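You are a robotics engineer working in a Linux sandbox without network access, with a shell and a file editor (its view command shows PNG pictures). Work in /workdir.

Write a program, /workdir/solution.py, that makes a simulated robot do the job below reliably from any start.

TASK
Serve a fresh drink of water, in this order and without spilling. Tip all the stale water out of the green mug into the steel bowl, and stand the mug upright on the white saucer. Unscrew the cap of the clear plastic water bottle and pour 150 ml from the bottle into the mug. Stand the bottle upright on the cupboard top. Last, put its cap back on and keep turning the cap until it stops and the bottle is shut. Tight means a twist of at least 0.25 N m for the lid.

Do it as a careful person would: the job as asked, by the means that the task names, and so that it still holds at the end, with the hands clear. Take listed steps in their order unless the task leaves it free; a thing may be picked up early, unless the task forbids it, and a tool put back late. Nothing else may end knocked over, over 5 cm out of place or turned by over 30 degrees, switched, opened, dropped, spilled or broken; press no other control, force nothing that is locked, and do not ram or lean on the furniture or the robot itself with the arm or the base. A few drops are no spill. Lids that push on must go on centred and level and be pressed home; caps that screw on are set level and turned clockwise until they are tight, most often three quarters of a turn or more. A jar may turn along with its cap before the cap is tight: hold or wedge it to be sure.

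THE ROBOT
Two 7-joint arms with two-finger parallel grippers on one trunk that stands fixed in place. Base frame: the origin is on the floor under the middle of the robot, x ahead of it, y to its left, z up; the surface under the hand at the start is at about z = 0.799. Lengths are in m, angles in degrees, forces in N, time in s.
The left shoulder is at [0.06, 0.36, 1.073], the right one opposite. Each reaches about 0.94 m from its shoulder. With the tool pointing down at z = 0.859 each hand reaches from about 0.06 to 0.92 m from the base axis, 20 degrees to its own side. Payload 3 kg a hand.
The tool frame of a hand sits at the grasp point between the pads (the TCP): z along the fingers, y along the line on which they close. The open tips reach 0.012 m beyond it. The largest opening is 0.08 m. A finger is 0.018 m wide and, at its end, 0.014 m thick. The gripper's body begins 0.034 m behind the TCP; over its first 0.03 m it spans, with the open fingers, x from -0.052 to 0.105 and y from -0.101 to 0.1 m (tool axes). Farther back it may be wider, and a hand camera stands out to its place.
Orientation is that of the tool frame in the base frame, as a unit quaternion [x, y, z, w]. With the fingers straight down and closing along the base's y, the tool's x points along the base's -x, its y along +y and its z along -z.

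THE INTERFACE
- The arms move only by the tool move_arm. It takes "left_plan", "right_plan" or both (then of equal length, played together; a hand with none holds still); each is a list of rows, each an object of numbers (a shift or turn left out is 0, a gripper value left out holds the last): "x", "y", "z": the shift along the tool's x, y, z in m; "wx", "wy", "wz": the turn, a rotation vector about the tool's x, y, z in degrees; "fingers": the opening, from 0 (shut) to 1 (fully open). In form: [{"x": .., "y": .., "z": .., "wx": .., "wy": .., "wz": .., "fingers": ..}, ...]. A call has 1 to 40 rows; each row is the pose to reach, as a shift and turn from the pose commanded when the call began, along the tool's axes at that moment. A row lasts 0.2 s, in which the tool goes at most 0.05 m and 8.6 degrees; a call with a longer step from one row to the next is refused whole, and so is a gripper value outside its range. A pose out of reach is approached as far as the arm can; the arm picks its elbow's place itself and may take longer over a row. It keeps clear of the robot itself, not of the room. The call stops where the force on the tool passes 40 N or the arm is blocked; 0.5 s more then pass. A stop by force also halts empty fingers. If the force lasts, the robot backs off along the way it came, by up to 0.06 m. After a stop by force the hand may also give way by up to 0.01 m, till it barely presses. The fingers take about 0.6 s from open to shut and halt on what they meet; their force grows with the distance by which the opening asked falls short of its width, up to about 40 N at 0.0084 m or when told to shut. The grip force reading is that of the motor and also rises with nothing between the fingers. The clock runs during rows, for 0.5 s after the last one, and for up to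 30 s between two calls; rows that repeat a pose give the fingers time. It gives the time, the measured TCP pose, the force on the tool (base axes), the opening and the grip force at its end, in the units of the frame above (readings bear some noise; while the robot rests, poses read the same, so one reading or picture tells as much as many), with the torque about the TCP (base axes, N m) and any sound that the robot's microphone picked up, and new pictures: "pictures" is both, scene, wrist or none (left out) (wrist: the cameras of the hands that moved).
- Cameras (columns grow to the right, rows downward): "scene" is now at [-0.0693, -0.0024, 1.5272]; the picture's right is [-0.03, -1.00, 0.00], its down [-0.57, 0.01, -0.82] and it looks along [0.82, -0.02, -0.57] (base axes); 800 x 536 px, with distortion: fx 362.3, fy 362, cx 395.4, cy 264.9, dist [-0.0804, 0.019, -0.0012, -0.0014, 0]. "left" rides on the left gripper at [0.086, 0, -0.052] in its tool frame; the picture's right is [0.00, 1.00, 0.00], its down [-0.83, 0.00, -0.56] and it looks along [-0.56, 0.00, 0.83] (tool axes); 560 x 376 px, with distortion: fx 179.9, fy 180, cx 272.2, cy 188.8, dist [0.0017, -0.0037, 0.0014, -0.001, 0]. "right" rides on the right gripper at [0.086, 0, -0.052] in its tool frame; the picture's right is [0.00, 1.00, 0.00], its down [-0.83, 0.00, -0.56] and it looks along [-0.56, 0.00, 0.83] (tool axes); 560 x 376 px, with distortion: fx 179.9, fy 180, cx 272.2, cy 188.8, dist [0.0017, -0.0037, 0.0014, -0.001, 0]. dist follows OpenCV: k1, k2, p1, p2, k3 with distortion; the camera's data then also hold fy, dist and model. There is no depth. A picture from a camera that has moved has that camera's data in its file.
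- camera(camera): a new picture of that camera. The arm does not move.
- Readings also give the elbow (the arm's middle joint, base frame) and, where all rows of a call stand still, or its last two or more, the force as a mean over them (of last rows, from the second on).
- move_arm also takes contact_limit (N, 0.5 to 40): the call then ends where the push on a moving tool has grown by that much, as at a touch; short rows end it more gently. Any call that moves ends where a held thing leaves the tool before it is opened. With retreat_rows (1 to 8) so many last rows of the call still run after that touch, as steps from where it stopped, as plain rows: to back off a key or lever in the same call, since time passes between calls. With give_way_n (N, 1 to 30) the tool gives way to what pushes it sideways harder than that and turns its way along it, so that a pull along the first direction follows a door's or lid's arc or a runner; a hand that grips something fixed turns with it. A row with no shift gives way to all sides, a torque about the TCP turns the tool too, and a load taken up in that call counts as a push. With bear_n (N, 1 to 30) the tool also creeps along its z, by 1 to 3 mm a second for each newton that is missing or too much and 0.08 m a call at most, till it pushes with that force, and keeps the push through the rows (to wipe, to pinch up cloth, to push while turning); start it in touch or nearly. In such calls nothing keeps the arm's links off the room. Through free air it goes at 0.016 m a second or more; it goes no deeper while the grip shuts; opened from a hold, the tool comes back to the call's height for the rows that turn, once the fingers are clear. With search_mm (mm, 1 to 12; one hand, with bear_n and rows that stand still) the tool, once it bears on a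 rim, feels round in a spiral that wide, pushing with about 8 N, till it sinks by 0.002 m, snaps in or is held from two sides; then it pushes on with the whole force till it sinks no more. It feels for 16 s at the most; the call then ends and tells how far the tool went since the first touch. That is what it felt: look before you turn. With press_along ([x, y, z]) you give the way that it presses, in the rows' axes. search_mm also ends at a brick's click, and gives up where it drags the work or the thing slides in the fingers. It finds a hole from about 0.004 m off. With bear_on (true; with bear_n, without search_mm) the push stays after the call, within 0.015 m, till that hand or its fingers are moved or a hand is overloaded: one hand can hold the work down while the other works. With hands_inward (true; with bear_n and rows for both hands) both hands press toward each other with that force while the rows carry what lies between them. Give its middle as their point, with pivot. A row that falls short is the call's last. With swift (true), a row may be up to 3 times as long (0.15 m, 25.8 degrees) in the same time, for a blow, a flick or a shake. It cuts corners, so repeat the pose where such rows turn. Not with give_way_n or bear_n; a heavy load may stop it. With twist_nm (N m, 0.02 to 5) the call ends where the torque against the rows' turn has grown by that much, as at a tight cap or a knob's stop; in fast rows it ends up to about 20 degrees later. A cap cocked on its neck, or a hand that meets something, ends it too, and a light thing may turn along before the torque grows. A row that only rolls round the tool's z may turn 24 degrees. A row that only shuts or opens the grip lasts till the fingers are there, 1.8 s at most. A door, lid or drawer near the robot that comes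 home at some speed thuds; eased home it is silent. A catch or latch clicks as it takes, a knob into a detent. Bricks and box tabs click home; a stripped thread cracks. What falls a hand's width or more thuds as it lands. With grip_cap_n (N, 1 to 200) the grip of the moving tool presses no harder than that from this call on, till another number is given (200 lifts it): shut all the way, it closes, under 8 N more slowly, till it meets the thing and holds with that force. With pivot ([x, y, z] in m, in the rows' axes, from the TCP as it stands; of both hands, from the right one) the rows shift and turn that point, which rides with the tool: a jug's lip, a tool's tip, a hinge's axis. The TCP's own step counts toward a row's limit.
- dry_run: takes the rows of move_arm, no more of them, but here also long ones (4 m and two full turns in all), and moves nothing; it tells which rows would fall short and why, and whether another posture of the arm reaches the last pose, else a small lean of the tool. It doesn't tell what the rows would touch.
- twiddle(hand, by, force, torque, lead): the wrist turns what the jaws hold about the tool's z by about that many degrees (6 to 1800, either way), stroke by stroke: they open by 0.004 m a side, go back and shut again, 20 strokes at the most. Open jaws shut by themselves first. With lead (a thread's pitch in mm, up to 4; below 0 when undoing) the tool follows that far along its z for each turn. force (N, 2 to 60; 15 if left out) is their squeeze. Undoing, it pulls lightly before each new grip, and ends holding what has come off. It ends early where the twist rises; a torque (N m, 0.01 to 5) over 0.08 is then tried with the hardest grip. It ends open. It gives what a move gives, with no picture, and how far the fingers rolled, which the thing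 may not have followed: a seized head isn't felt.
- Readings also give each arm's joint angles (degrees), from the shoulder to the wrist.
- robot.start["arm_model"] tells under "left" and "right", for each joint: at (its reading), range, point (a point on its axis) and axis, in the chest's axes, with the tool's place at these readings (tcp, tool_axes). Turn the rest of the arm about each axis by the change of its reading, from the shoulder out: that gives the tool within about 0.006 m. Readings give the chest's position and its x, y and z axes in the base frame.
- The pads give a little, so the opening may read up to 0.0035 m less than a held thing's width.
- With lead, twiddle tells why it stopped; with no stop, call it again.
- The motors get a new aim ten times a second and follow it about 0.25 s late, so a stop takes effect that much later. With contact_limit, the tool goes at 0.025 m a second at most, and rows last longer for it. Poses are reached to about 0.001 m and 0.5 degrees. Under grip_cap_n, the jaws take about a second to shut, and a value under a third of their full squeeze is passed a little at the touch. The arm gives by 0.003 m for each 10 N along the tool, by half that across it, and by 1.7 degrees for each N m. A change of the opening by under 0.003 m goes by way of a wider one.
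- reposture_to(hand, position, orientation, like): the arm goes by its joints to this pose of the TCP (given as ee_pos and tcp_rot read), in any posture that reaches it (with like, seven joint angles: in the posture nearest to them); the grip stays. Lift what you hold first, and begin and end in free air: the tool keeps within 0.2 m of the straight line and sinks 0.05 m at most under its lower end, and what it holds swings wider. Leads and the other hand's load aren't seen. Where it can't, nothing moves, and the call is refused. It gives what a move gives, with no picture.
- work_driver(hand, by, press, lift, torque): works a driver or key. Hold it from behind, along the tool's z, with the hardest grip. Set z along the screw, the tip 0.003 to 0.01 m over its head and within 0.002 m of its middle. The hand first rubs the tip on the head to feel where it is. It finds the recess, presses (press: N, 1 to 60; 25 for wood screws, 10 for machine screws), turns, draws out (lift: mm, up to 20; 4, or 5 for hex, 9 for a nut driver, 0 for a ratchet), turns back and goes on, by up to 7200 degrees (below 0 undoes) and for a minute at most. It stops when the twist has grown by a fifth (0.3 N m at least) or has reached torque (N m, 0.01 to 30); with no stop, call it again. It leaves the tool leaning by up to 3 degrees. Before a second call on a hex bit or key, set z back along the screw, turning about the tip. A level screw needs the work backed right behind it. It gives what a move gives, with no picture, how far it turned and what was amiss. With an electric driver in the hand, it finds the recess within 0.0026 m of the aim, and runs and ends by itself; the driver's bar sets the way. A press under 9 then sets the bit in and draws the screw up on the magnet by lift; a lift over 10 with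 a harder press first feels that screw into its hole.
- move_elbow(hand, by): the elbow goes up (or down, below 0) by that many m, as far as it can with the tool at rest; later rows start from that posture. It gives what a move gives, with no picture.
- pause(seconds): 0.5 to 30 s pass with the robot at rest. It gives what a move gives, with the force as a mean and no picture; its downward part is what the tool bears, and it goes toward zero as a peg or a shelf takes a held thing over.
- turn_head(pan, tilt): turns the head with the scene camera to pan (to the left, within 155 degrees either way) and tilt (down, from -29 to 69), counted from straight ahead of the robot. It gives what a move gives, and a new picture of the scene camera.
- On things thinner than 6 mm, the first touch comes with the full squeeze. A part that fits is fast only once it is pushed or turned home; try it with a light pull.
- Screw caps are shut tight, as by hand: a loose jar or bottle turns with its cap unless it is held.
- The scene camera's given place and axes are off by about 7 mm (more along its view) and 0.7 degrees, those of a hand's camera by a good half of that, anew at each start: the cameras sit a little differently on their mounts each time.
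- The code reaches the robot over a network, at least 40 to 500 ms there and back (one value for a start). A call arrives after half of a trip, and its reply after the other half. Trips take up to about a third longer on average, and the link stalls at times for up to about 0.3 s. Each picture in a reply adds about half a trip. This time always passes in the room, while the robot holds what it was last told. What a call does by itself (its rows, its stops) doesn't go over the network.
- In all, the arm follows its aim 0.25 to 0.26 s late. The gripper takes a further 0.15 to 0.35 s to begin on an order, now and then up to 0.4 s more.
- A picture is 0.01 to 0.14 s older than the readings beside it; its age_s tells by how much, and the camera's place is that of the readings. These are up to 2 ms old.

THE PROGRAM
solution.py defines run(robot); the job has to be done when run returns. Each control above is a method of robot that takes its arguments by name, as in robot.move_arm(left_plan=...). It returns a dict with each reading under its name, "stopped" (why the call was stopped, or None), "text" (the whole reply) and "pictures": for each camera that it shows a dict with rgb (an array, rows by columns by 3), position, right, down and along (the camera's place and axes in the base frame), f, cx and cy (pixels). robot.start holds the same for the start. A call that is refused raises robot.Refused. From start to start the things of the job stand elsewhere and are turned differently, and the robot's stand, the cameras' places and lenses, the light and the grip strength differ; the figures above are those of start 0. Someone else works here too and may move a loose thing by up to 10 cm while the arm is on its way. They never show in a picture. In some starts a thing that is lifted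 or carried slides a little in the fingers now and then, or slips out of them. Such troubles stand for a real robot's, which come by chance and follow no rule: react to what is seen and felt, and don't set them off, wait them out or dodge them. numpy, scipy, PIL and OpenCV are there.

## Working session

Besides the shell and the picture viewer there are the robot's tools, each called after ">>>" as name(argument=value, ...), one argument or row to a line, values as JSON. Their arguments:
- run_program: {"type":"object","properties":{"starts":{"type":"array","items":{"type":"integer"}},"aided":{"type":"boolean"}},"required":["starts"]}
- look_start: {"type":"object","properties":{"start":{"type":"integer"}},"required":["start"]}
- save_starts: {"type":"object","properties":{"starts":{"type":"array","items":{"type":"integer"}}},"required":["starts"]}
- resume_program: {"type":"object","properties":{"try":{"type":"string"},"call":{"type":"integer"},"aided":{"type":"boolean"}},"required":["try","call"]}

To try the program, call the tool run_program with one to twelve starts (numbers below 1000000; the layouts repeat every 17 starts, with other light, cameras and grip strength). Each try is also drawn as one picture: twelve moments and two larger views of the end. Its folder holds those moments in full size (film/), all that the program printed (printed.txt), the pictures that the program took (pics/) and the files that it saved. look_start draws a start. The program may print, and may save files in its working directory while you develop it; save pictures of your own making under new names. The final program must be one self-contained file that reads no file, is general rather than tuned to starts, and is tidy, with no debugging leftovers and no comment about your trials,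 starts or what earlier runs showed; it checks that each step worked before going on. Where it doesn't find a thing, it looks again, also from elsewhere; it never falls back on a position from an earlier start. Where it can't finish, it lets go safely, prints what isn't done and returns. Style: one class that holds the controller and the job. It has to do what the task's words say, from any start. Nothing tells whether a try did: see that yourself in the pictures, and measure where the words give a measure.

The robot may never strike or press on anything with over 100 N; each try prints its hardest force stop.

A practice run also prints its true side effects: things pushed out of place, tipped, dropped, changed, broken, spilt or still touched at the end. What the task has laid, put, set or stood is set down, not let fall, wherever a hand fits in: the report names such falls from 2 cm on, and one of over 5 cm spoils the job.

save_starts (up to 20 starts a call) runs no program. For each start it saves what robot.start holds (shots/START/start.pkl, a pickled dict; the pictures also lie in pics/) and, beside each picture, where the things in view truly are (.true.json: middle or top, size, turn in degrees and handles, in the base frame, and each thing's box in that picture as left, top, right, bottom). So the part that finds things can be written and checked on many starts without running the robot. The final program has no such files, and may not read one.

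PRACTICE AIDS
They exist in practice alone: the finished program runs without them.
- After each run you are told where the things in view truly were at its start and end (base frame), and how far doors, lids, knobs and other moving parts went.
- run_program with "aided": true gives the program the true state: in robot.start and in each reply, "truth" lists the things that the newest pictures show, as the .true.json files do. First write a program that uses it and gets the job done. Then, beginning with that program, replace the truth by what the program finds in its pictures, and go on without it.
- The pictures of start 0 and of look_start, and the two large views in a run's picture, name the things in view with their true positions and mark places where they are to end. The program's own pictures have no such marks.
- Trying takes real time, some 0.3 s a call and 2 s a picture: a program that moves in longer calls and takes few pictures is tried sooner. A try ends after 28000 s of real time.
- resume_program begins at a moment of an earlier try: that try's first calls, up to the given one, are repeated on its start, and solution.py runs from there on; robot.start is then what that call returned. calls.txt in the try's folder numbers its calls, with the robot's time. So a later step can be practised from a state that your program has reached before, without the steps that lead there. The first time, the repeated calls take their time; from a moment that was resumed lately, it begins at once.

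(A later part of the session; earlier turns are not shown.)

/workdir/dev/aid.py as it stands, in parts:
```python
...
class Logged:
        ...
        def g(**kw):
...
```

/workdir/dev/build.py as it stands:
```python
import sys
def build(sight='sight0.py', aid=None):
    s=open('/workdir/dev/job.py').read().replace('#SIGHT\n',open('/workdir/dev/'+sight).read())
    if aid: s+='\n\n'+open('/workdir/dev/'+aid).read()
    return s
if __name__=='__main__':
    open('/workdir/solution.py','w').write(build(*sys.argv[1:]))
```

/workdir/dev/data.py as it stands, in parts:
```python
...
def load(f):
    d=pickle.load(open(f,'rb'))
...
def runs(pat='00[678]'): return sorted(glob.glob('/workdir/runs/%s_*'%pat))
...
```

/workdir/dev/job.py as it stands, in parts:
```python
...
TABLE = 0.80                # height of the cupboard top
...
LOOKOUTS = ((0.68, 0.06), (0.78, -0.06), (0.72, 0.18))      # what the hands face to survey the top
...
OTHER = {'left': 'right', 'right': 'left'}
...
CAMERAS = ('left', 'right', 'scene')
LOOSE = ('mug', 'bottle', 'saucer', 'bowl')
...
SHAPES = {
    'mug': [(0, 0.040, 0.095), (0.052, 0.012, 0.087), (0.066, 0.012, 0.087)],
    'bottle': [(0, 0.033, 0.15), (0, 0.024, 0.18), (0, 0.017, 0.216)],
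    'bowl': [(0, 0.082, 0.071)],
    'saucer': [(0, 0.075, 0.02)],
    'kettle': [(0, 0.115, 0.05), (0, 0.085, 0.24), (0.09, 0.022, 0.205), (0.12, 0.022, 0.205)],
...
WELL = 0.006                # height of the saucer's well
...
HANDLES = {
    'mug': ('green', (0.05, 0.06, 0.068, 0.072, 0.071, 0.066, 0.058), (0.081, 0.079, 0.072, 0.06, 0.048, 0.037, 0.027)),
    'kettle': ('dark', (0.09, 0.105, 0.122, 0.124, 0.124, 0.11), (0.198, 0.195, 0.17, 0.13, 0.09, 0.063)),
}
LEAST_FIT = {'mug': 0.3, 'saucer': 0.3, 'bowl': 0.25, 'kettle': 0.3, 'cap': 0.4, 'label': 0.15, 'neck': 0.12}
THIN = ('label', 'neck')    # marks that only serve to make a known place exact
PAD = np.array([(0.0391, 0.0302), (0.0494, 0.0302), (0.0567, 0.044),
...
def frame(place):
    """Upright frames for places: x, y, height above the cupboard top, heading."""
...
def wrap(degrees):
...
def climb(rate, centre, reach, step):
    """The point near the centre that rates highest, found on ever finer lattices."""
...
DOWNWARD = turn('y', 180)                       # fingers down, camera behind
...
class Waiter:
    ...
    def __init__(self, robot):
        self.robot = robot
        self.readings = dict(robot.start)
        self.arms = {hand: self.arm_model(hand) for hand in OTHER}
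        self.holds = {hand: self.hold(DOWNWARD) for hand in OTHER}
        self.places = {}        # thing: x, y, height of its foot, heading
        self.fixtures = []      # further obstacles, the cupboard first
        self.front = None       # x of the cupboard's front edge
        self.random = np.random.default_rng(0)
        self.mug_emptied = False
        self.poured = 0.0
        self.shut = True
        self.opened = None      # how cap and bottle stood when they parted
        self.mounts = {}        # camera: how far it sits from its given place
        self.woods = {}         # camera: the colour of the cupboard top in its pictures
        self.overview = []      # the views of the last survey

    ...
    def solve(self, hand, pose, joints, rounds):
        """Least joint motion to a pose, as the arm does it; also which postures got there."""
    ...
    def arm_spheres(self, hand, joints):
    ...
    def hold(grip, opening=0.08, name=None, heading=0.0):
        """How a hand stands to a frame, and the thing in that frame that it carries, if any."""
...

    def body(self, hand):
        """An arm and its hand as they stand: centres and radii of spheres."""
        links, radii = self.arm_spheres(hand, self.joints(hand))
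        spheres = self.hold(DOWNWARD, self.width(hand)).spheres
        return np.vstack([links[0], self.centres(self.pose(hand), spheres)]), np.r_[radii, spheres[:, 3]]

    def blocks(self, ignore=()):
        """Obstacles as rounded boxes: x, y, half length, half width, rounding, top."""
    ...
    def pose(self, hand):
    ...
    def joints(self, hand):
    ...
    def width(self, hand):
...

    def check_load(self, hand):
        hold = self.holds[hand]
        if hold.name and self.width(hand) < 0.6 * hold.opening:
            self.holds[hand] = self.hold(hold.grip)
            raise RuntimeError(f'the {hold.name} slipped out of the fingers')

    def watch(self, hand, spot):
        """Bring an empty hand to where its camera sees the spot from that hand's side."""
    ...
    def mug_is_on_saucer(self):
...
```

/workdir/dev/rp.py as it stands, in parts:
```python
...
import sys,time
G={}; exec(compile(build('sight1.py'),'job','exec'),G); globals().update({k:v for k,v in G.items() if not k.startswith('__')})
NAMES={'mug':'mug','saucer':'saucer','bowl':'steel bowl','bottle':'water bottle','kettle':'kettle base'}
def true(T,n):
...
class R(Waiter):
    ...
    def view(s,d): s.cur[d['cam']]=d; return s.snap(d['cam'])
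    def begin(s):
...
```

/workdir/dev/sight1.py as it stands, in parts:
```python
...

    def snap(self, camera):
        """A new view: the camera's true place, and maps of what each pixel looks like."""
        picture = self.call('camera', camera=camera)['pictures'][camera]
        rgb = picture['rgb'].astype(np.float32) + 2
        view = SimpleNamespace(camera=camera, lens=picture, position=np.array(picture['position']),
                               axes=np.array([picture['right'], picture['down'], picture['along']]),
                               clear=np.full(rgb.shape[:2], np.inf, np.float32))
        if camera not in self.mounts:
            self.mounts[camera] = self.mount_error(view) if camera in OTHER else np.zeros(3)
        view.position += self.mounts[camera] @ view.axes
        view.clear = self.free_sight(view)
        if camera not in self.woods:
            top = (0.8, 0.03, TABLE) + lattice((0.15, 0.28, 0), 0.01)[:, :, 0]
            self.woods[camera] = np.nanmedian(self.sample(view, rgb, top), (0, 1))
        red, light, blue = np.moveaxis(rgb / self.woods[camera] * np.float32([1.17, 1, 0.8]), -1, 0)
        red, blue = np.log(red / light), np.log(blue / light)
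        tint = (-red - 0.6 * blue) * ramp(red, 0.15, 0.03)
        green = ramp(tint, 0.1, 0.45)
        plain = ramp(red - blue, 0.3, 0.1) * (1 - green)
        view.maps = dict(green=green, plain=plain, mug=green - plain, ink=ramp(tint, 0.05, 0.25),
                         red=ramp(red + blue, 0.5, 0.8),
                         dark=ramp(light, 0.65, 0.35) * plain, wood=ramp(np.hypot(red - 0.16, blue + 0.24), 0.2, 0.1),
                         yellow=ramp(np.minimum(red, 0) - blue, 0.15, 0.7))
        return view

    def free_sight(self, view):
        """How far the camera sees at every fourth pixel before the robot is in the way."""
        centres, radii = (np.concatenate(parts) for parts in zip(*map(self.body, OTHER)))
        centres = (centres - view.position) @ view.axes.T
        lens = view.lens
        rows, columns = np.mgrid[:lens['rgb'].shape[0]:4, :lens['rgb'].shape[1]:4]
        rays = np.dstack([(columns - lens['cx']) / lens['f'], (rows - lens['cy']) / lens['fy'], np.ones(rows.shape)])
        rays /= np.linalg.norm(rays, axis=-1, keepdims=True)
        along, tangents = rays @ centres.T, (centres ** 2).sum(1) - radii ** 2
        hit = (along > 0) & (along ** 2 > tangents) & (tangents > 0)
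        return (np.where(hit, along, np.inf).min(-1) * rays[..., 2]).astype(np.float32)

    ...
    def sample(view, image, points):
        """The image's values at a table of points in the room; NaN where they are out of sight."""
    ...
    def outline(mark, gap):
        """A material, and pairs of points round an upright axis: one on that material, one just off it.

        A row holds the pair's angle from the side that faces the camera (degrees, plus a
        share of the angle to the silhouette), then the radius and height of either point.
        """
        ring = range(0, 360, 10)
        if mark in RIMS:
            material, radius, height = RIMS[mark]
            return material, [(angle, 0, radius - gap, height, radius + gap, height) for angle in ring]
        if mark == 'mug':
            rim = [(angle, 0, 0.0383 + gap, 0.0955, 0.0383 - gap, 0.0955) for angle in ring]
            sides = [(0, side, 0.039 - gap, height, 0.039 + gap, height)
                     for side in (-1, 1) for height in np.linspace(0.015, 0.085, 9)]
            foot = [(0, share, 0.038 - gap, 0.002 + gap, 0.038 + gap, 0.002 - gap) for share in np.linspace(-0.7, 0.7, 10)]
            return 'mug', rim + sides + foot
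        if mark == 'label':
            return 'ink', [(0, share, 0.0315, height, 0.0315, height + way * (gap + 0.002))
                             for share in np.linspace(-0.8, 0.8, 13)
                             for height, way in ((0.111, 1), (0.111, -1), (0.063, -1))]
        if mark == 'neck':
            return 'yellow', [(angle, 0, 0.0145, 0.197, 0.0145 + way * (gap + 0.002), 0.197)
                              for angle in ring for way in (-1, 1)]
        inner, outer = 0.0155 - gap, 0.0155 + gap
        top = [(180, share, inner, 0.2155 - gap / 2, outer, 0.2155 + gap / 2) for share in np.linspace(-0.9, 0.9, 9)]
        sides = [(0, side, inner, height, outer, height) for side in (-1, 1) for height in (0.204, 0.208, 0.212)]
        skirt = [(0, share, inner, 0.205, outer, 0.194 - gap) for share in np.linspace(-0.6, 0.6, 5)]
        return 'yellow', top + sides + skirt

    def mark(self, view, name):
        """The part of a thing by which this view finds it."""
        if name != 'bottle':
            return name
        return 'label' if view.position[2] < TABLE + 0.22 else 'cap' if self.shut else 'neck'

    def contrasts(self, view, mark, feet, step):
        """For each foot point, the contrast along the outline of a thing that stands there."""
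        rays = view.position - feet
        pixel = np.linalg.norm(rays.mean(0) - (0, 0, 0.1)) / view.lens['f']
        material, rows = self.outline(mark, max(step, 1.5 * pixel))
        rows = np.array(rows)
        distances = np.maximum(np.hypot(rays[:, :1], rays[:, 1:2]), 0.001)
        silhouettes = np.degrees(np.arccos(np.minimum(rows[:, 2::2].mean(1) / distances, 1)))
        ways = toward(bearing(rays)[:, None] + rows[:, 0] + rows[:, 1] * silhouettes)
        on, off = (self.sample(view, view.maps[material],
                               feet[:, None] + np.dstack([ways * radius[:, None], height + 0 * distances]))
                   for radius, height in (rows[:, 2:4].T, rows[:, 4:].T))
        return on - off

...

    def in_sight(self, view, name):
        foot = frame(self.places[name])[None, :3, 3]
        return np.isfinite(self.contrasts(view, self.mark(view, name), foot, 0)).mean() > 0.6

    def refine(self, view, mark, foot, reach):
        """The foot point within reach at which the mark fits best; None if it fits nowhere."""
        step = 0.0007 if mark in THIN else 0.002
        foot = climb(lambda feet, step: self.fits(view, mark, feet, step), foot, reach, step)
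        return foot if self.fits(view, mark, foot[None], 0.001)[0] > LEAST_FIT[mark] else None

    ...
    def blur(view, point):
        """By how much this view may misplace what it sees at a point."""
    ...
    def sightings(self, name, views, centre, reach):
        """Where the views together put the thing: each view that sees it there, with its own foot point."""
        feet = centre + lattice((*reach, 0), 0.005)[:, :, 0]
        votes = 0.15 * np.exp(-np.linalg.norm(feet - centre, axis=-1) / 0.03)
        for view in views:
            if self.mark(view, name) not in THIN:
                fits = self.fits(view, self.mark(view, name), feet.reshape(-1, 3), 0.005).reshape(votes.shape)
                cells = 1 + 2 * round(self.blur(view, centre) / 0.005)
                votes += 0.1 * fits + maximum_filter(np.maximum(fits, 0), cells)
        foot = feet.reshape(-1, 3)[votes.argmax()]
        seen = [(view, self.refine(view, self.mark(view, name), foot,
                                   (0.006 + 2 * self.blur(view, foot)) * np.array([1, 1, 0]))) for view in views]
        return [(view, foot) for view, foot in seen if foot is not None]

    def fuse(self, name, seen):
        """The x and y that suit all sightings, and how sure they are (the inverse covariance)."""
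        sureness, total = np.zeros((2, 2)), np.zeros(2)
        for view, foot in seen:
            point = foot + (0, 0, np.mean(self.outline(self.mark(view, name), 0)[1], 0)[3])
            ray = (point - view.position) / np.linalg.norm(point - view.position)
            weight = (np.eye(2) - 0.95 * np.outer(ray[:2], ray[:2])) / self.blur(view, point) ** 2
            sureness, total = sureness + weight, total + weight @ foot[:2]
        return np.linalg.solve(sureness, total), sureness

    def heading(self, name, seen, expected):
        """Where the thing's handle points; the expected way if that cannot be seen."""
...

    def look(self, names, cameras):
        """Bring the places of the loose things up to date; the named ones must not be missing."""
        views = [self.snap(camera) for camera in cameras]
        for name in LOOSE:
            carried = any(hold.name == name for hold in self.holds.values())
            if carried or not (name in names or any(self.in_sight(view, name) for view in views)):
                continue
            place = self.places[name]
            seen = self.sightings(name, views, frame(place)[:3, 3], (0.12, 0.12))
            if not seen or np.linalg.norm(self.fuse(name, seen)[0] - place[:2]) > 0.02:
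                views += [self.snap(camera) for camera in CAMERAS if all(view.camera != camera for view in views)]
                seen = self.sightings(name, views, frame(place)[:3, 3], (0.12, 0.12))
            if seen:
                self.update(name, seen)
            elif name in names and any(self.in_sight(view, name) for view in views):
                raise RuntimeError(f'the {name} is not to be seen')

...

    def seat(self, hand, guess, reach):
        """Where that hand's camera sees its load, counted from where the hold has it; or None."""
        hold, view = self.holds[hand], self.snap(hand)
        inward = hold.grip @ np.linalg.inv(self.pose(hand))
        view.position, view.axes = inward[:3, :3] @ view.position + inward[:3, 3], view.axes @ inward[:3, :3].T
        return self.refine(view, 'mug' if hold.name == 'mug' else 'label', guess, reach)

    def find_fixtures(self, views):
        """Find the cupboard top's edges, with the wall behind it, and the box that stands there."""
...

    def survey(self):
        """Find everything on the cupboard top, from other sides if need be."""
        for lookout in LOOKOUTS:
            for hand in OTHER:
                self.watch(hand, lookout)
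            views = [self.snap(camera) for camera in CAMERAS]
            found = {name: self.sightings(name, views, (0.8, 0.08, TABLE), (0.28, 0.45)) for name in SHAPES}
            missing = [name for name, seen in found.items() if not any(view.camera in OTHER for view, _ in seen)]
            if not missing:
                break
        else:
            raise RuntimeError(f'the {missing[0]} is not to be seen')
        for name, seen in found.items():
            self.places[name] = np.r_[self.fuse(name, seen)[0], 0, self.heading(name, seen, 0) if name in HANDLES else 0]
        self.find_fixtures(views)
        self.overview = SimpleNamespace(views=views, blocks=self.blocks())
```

```bash
cd /workdir/dev; export OMP_NUM_THREADS=1; python3 - <<'EOF'
s=open('sight1.py').read()
def rep(a,b):
    global s
    assert a in s,a
    s=s.replace(a,b)
rep('''    def snap(self, camera):
        """A new view: the camera's true place, and maps of what each pixel looks like."""''','''    def snap(self, camera, loads=True):
        """A new view: the camera's true place, and maps of what each pixel looks like."""''')
rep("view.clear = self.free_sight(view)","view.clear = self.free_sight(view, loads)")
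rep('''    def free_sight(self, view):
        """How far the camera sees at every fourth pixel before the robot is in the way."""
        centres, radii = (np.concatenate(parts) for parts in zip(*map(self.body, OTHER)))
''','''    def free_sight(self, view, loads):
        """How far the camera sees at every fourth pixel before the robot, or a load, is in the way."""
        centres, radii = (np.concatenate(parts) for parts in zip(*(self.body(hand, loads) for hand in OTHER)))
''')
rep('''        if mark == 'label':
            return 'ink', [(0, share, 0.0315, height, 0.0315, height + way * (gap + 0.002))
                             for share in np.linspace(-0.8, 0.8, 13)
                             for height, way in ((0.111, 1), (0.111, -1), (0.063, -1))]
''','''        if mark in ('label', 'label top'):
            edges = [(0.111, 1), (0.111, -1)] + [(0.063, -1)] * (mark == 'label')
            return 'ink', [(0, share, 0.0315, height, 0.0315, height + way * (gap + 0.002))
                           for share in np.linspace(-0.8, 0.8, 13) for height, way in edges]
''')
rep("'cap' if self.shut else 'neck'","'neck' if self.cap == 'off' else 'cap'")
rep('''        rows = np.array(rows)
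''','''        rows, image = np.array(rows), view.maps[material]
        if mark in THIN:
            image = maximum_filter(image, 1 + 2 * min(int(0.5 * step / pixel + 0.3), 5))
''')
rep('''        on, off = (self.sample(view, view.maps[material],
                               feet[:, None] + np.dstack([ways * radius[:, None], height + 0 * distances]))
''','''        on, off = (self.sample(view, image, feet[:, None] + np.dstack([ways * radius[:, None], height + 0 * distances]))
''')
rep('''    def in_sight(self, view, name):
        foot = frame(self.places[name])[None, :3, 3]
        return np.isfinite(self.contrasts(view, self.mark(view, name), foot, 0)).mean() > 0.6
''','''    def in_sight(self, view, name):
        """Whether the view, from above, shows the place where the thing was last."""
        shown = np.isfinite(self.contrasts(view, self.mark(view, name), self.foot(name)[None], 0))
        return shown.mean() > 0.6 and view.position[2] > TABLE + 0.22

    def foot(self, name):
        return self.places[name][:3] + (0, 0, TABLE)
''')
rep("step = 0.0007 if mark in THIN else 0.002\n        foot = climb(lambda feet, step: self.fits(view, mark, feet, step), foot, reach, step)","foot = climb(lambda feet, step: self.fits(view, mark, feet, step), foot, reach, 0.001 if mark in THIN else 0.002)")
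rep('''            if self.mark(view, name) not in THIN:
                fits = self.fits(view, self.mark(view, name), feet.reshape(-1, 3), 0.005).reshape(votes.shape)
                cells = 1 + 2 * round(self.blur(view, centre) / 0.005)
                votes += 0.1 * fits + maximum_filter(np.maximum(fits, 0), cells)
''','''            fits = self.fits(view, self.mark(view, name), feet.reshape(-1, 3), 0.005).reshape(votes.shape)
            cells = 1 + 2 * round(self.blur(view, centre) / 0.005)
            votes += 0.1 * fits + maximum_filter(np.maximum(fits, 0), cells)
''')
rep('''"""The x and y that suit all sightings, and how sure they are (the inverse covariance)."""''','''"""The x and y that suit all sightings, and their covariance."""''')
rep("return np.linalg.solve(sureness, total), sureness","return np.linalg.solve(sureness, total), np.linalg.inv(sureness)")
a=s.index("    def look(self"); b=s.index("    def seat(self")
s=s[:a]+'''    def look(self, cameras, wanted=None):
        """Bring the places of the loose things up to date; whether the wanted one was seen.

        What is missing or seems moved is looked for with all cameras, and counts as moved if two agree.
        """
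        def in_place():
            return seen and np.linalg.norm(self.fuse(name, seen)[0] - self.places[name][:2]) < 0.02

        views, found = [self.snap(camera) for camera in cameras], False
        for name in LOOSE:
            if self.carried(name) or not (name == wanted or any(self.in_sight(view, name) for view in views)):
                continue
            seen = self.sightings(name, views, self.foot(name), (0.12, 0.12))
            if not in_place():
                views += [self.snap(camera) for camera in CAMERAS if all(view.camera != camera for view in views)]
                seen = self.sightings(name, views, self.foot(name), (0.12, 0.12))
            if in_place() or len(seen) > 1:
                self.update(name, seen)
                found |= name == wanted
        return found

    def update(self, name, seen):
        """Take over a sighting if it is as good as the last, or shows that the thing has moved."""
        spot, doubt = self.fuse(name, seen)
        place, before = self.places[name].copy(), self.doubts.get(name, np.eye(2))
        change = spot - place[:2]
        if np.trace(doubt) < 1.3 * np.trace(before) or change @ np.linalg.solve(doubt + before, change) > 12:
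            place[:2], self.doubts[name] = spot, doubt
            if name in HANDLES:
                place[3] = self.heading(name, seen, place[3])
            self.places[name] = place

'''+s[b:]
rep("self.holds[hand], self.snap(hand)","self.holds[hand], self.snap(hand, loads=False)")
rep("else 'label', guess","else 'label top', guess")
a=s.index("    def survey(self")
s=s[:a]+'''    def survey(self):
        """Find everything on the cupboard top; each survey looks from other places than the last."""
        lookout = next(self.lookouts)
        for hand in OTHER:
            self.watch(hand, lookout)
        views = [self.snap(camera) for camera in CAMERAS]
        for name in SHAPES:
            if name == 'bottle' and self.cap == 'off':
                continue
            seen = self.sightings(name, views, np.array([0.8, 0.08, TABLE]), (0.28, 0.45))
            if len(seen) < 2:
                raise RuntimeError(f'the {name} is not to be seen')
            self.places[name], self.doubts[name] = np.zeros(4), np.eye(2)
            self.update(name, seen)
        self.places['mug'][2] = WELL * self.mug_is_on_saucer()
        self.find_fixtures(views)
        self.overview = SimpleNamespace(views=views, blocks=self.blocks())
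'''
open('sight1.py','w').write(s)

s=open('job.py').read()
rep("THIN = ('label', 'neck')    # marks that only serve to make a known place exact","THIN = ('label', 'label top', 'neck')       # marks that are fine lines")
rep("'label': 0.15, 'neck': 0.12}","'label': 0.4,\n             'label top': 0.2, 'neck': 0.12}")
rep('''    def body(self, hand):
        """An arm and its hand as they stand: centres and radii of spheres."""
        links, radii = self.arm_spheres(hand, self.joints(hand))
        spheres = self.hold(DOWNWARD, self.width(hand)).spheres
''','''    def body(self, hand, loaded=True):
        """An arm, its hand and its load as they stand: centres and radii of spheres."""
        links, radii = self.arm_spheres(hand, self.joints(hand))
        spheres = self.hold(DOWNWARD, self.width(hand)).spheres
        if loaded and self.holds[hand].name:
            spheres = np.vstack([spheres, self.holds[hand].load])
''')
rep('''        self.shut = True
        self.opened''','''        self.cap = 'tight'      # or 'loose', or 'off'
        self.doubts = {}        # thing: covariance of its x and y
        self.lookouts = itertools.cycle(LOOKOUTS)
        self.opened''')
rep('''    def check_load(self''','''    def carried(self, name):
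        return any(hold.name == name for hold in self.holds.values())

    def check_load(self''')
open('job.py','w').write(s)
EOF
cat > t3.py <<'EOF'
# every picture alone, as look() would take it
from rp import *
out=[]
for run in runs(sys.argv[1]):
    W=R(run); W.begin(); T=dict(W.T)
    for d in W.D:
        T.update(d['T']); W.holds={h:SimpleNamespace(**x) for h,x in d['holds'].items()}; v=W.view(d)
        W.cap='off' if 'lid' in T and T['lid']['centre'][2]>1.03 else 'tight'
        for n in LOOSE:
            t=true(T,n)
            if W.carried(n) and not(n=='bottle' and d['cam']=='right') or abs(t[2])>0.009: continue
            W.places[n]=t; ins=W.in_sight(v,n); m=W.mark(v,n); foot=W.foot(n)
            if n=='bottle' and W.carried(n): v=W.snap('right',False); ins=True
            near=np.linalg.norm(W.pose(d['cam'])[:3,3]-foot-(0,0,.07))<0.085 if d['cam']!='scene' else False
            if not(ins or near and n in('mug','bottle')): continue
            seen=W.sightings(n,[v],foot+(0.002,-0.001,0),(.12,.12))
            r=dict(f=d['file'][14:],cam=d['cam'],m=m,near=near,dist=np.linalg.norm(foot-v.position),where=d['where'],seen=bool(seen))
            if seen:
                p=seen[0][1]; e=(p-foot)[:2]; r.update(err=e,fit=W.fits(v,m,p[None],.001)[0],maha=e@np.linalg.solve(W.fuse(n,seen)[1],e))
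                if n=='mug': r['head']=wrap(W.heading(n,seen,t[3]+4)-t[3])
            out.append(r)
pickle.dump(out,open('/tmp/t3_%s.pkl'%sys.argv[2],'wb'))
EOF
cat > t4.py <<'EOF'
from data import *
R=sum([pickle.load(open('/tmp/t3_%s.pkl'%k,'rb')) for k in 'ab'],[])
for m in ('mug','saucer','bowl','cap','label','neck'):
    for k,c in (('near',lambda x:x['near']),('carry',lambda x:'carry_to' in x['where']),('hand',lambda x:not x['near'] and x['cam']!='scene'),('scene',lambda x:x['cam']=='scene')):
        r=[x for x in R if x['m']==m and c(x)]; a=[x for x in r if x['seen']]
        if not a: print(m,k,len(r)) if r else 0; continue
        e=np.array([np.linalg.norm(x['err']) for x in a])*1000; ok=e<(40 if k=='scene' else 20); g=lambda key:np.array([x[key] for x in a])[ok]
        print('%-6s %-5s n%3d unseen %2d far %2d fit'%(m,k,len(r),len(r)-len(a),(~ok).sum()),np.percentile(g('fit'),[0,10,50]).round(2),'err',np.percentile(e[ok],[50,90,100]).round(1),'maha',np.percentile(g('maha'),[50,90,100]).round(1),np.percentile(abs(g('head')),[50,90,97,100]).round() if m=='mug' else '')
EOF
(python3 t3.py '00[67]' a & python3 t3.py '008' b; wait); python3 t4.py
```

```text
mug    near  n112 unseen  1 far  0 fit [0.47 0.7  0.85] err [1.7 3.3 5. ] maha [ 2.2  5.7 15.2] [ 4.  5.  7. 97.]Traceback (most recent call last):
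  File "/workdir/dev/t4.py", line 8, in <module>
    print('%-6s %-5s n%3d unseen %2d far %2d fit'%(m,k,len(r),len(r)-len(a),(~ok).sum()),np.percentile(g('fit'),[0,10,50]).round(2),'err',np.percentile(e[ok],[50,90,100]).round(1),'maha',np.percentile(g('maha'),[50,90,100]).round(1),np.percentile(abs(g('head')),[50,90,97,100]).round() if m=='mug' else '')
                                                                                         ~~~~~~~~~~~~~^^^^^^^^^^^^^^^^^^^^
    return _quantile_unchecked(
        a, q, axis, out, overwrite_input, method, keepdims, weights)
    return _ureduce(a,
                    func=_quantile_ureduce_func,
    ...<5 lines>...
                    overwrite_input=overwrite_input,
                    method=method)
    r = func(a, **kwargs)
    result = _quantile(arr,
                       quantiles=q,
    ...<2 lines>...
                       out=out,
                       weights=wgt)
    slices_having_nans = np.isnan(arr[-1, ...])
                                  ~~~^^^^^^^^^
IndexError: index -1 is out of bounds for axis 0 with size 0
```

```bash
cd /workdir/dev; sed -i 's/g=lambda key:np.array(\[x\[key\] for x in a\])\[ok\]/g=lambda key:np.array([x[key] for x in a])[ok]\n        if not ok.any(): print(m,k,len(r),"all far"); continue/' t4.py; python3 t4.py; python3 - <<'EOF'
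from data import *
R=sum([pickle.load(open('/tmp/t3_%s.pkl'%k,'rb')) for k in 'ab'],[])
for x in R:
    if (x['near'] or 'carry_to' in x['where']) and (not x['seen'] or np.linalg.norm(x['err'])>0.008) or abs(x.get('head',0))>15: print(x['f'],x['m'],x['where'][-2:],x.get('err'),'%.2f'%x.get('fit',0),round(x.get('head',0)))
EOF
```

```text
mug    near  n112 unseen  1 far  0 fit [0.47 0.7  0.85] err [1.7 3.3 5. ] maha [ 2.2  5.7 15.2] [ 4.  5.  7. 97.]
mug carry 1 all far
mug    hand  n205 unseen  3 far  4 fit [0.32 0.53 0.87] err [ 2.7  5.3 13.8] maha [0.7 1.9 7.4] [ 1.  4.  5. 66.]
mug    scene n 36 unseen  0 far  0 fit [0.9  0.95 1.03] err [14.4 25.1 30.8] maha [1.  2.9 3.8] [3. 6. 6. 6.]
saucer carry n  4 unseen  0 far  0 fit [0.85 0.85 0.86] err [3.  4.3 4.5] maha [0.5 0.9 0.9] 
saucer hand  n187 unseen  0 far  0 fit [0.45 0.64 0.82] err [ 3.   6.  10.9] maha [0.5 1.5 2.8] 
saucer scene n 36 unseen  0 far  0 fit [0.67 0.72 0.85] err [15.2 25.5 27.4] maha [1.1 3.2 3.7] 
bowl   carry n 38 unseen  0 far  0 fit [0.43 0.48 0.61] err [2.9 4.5 5.3] maha [0.5 1.1 1.8] 
bowl   hand  n263 unseen  1 far  0 fit [0.28 0.43 0.59] err [3.  5.2 9.9] maha [0.5 1.3 2.4] 
bowl   scene n 55 unseen  2 far  0 fit [0.28 0.34 0.45] err [16.2 27.1 31.5] maha [1.3 2.9 4.4] 
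cap    carry n 20 unseen  0 far  0 fit [0.86 0.92 0.98] err [1.3 2.  2.5] maha [0.5 1.1 2.1] 
cap    hand  n197 unseen  0 far  1 fit [0.65 0.86 0.97] err [ 1.8  6.5 17. ] maha [0.7 2.3 6.3] 
cap    scene n 55 unseen  0 far  0 fit [0.81 0.84 0.98] err [16.6 27.2 35.3] maha [1.  1.9 3.3] 
label  near  n 36 unseen  2 far 14 fit [0.53 0.65 0.76] err [0.7 1.5 1.7] maha [0.4 2.6 6. ] 
neck   hand  n  3 unseen  0 far  0 fit [0.15 0.2  0.42] err [0.9 1.  1. ] maha [0.5 0.6 0.6] 
006_start17/p059_left.pkl label ['aim', 'look'] [-0.054  0.033] 1.00 0
006_start17/p078_right.pkl mug ['fill_mug', 'look'] [ 0.052 -0.084] 0.46 163
006_start17/p082_right.pkl mug ['carry_to', 'look'] [ 0.052 -0.085] 0.47 163
006_start17/p084_right.pkl mug ['fill_mug', 'look_at_neck'] [ 0.052 -0.085] 0.45 160
007_start19/p065_left.pkl label ['aim', 'look'] [-0.058  0.03 ] 1.00 0
007_start20/p046_left.pkl label ['aim', 'look'] [-0.053  0.029] 0.67 0
007_start21/p063_left.pkl label ['aim', 'look'] [-0.051  0.037] 1.00 0
007_start22/p003_left.pkl mug ['survey', 'look'] [-0.002 -0.004] 0.68 66
007_start22/p063_left.pkl label ['aim', 'look'] [-0.039  0.05 ] 1.00 0
007_start23/p046_left.pkl label ['aim', 'look'] [-0.06   0.023] 1.00 0
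008_start24/p026_left.pkl mug ['<module>', 'look'] [ 0.057 -0.006] 0.43 20
008_start26/p014_right.pkl mug ['aim', 'look'] None 0.00 0
008_start26/p063_left.pkl label ['aim', 'look'] [-0.048  0.041] 1.00 0
008_start27/p035_right.pkl mug ['aim', 'look'] [ 0.001 -0.   ] 0.86 -95
008_start27/p066_left.pkl label ['aim', 'look'] [-0.056  0.03 ] 0.54 0
008_start28/p047_left.pkl label ['aim', 'look'] None 0.00 0
008_start29/p109_left.pkl label ['aim', 'look'] [-0.057  0.026] 1.00 0
008_start30/p045_left.pkl label ['aim', 'look'] [-0.042  0.046] 0.93 0
008_start31/p033_right.pkl mug ['aim', 'look'] [ 0.002 -0.001] 0.93 -97
008_start31/p064_left.pkl label ['aim', 'look'] [-0.057  0.027] 0.69 0
008_start32/p087_left.pkl label ['aim', 'look'] [-0.044  0.045] 0.95 0
008_start33/p064_left.pkl label ['aim', 'look'] [-0.043  0.048] 1.00 0
008_start34/p063_left.pkl label ['aim', 'look'] [-0.052  0.035] 0.67 0
008_start35/p066_left.pkl label ['aim', 'look'] None 0.00 0
```

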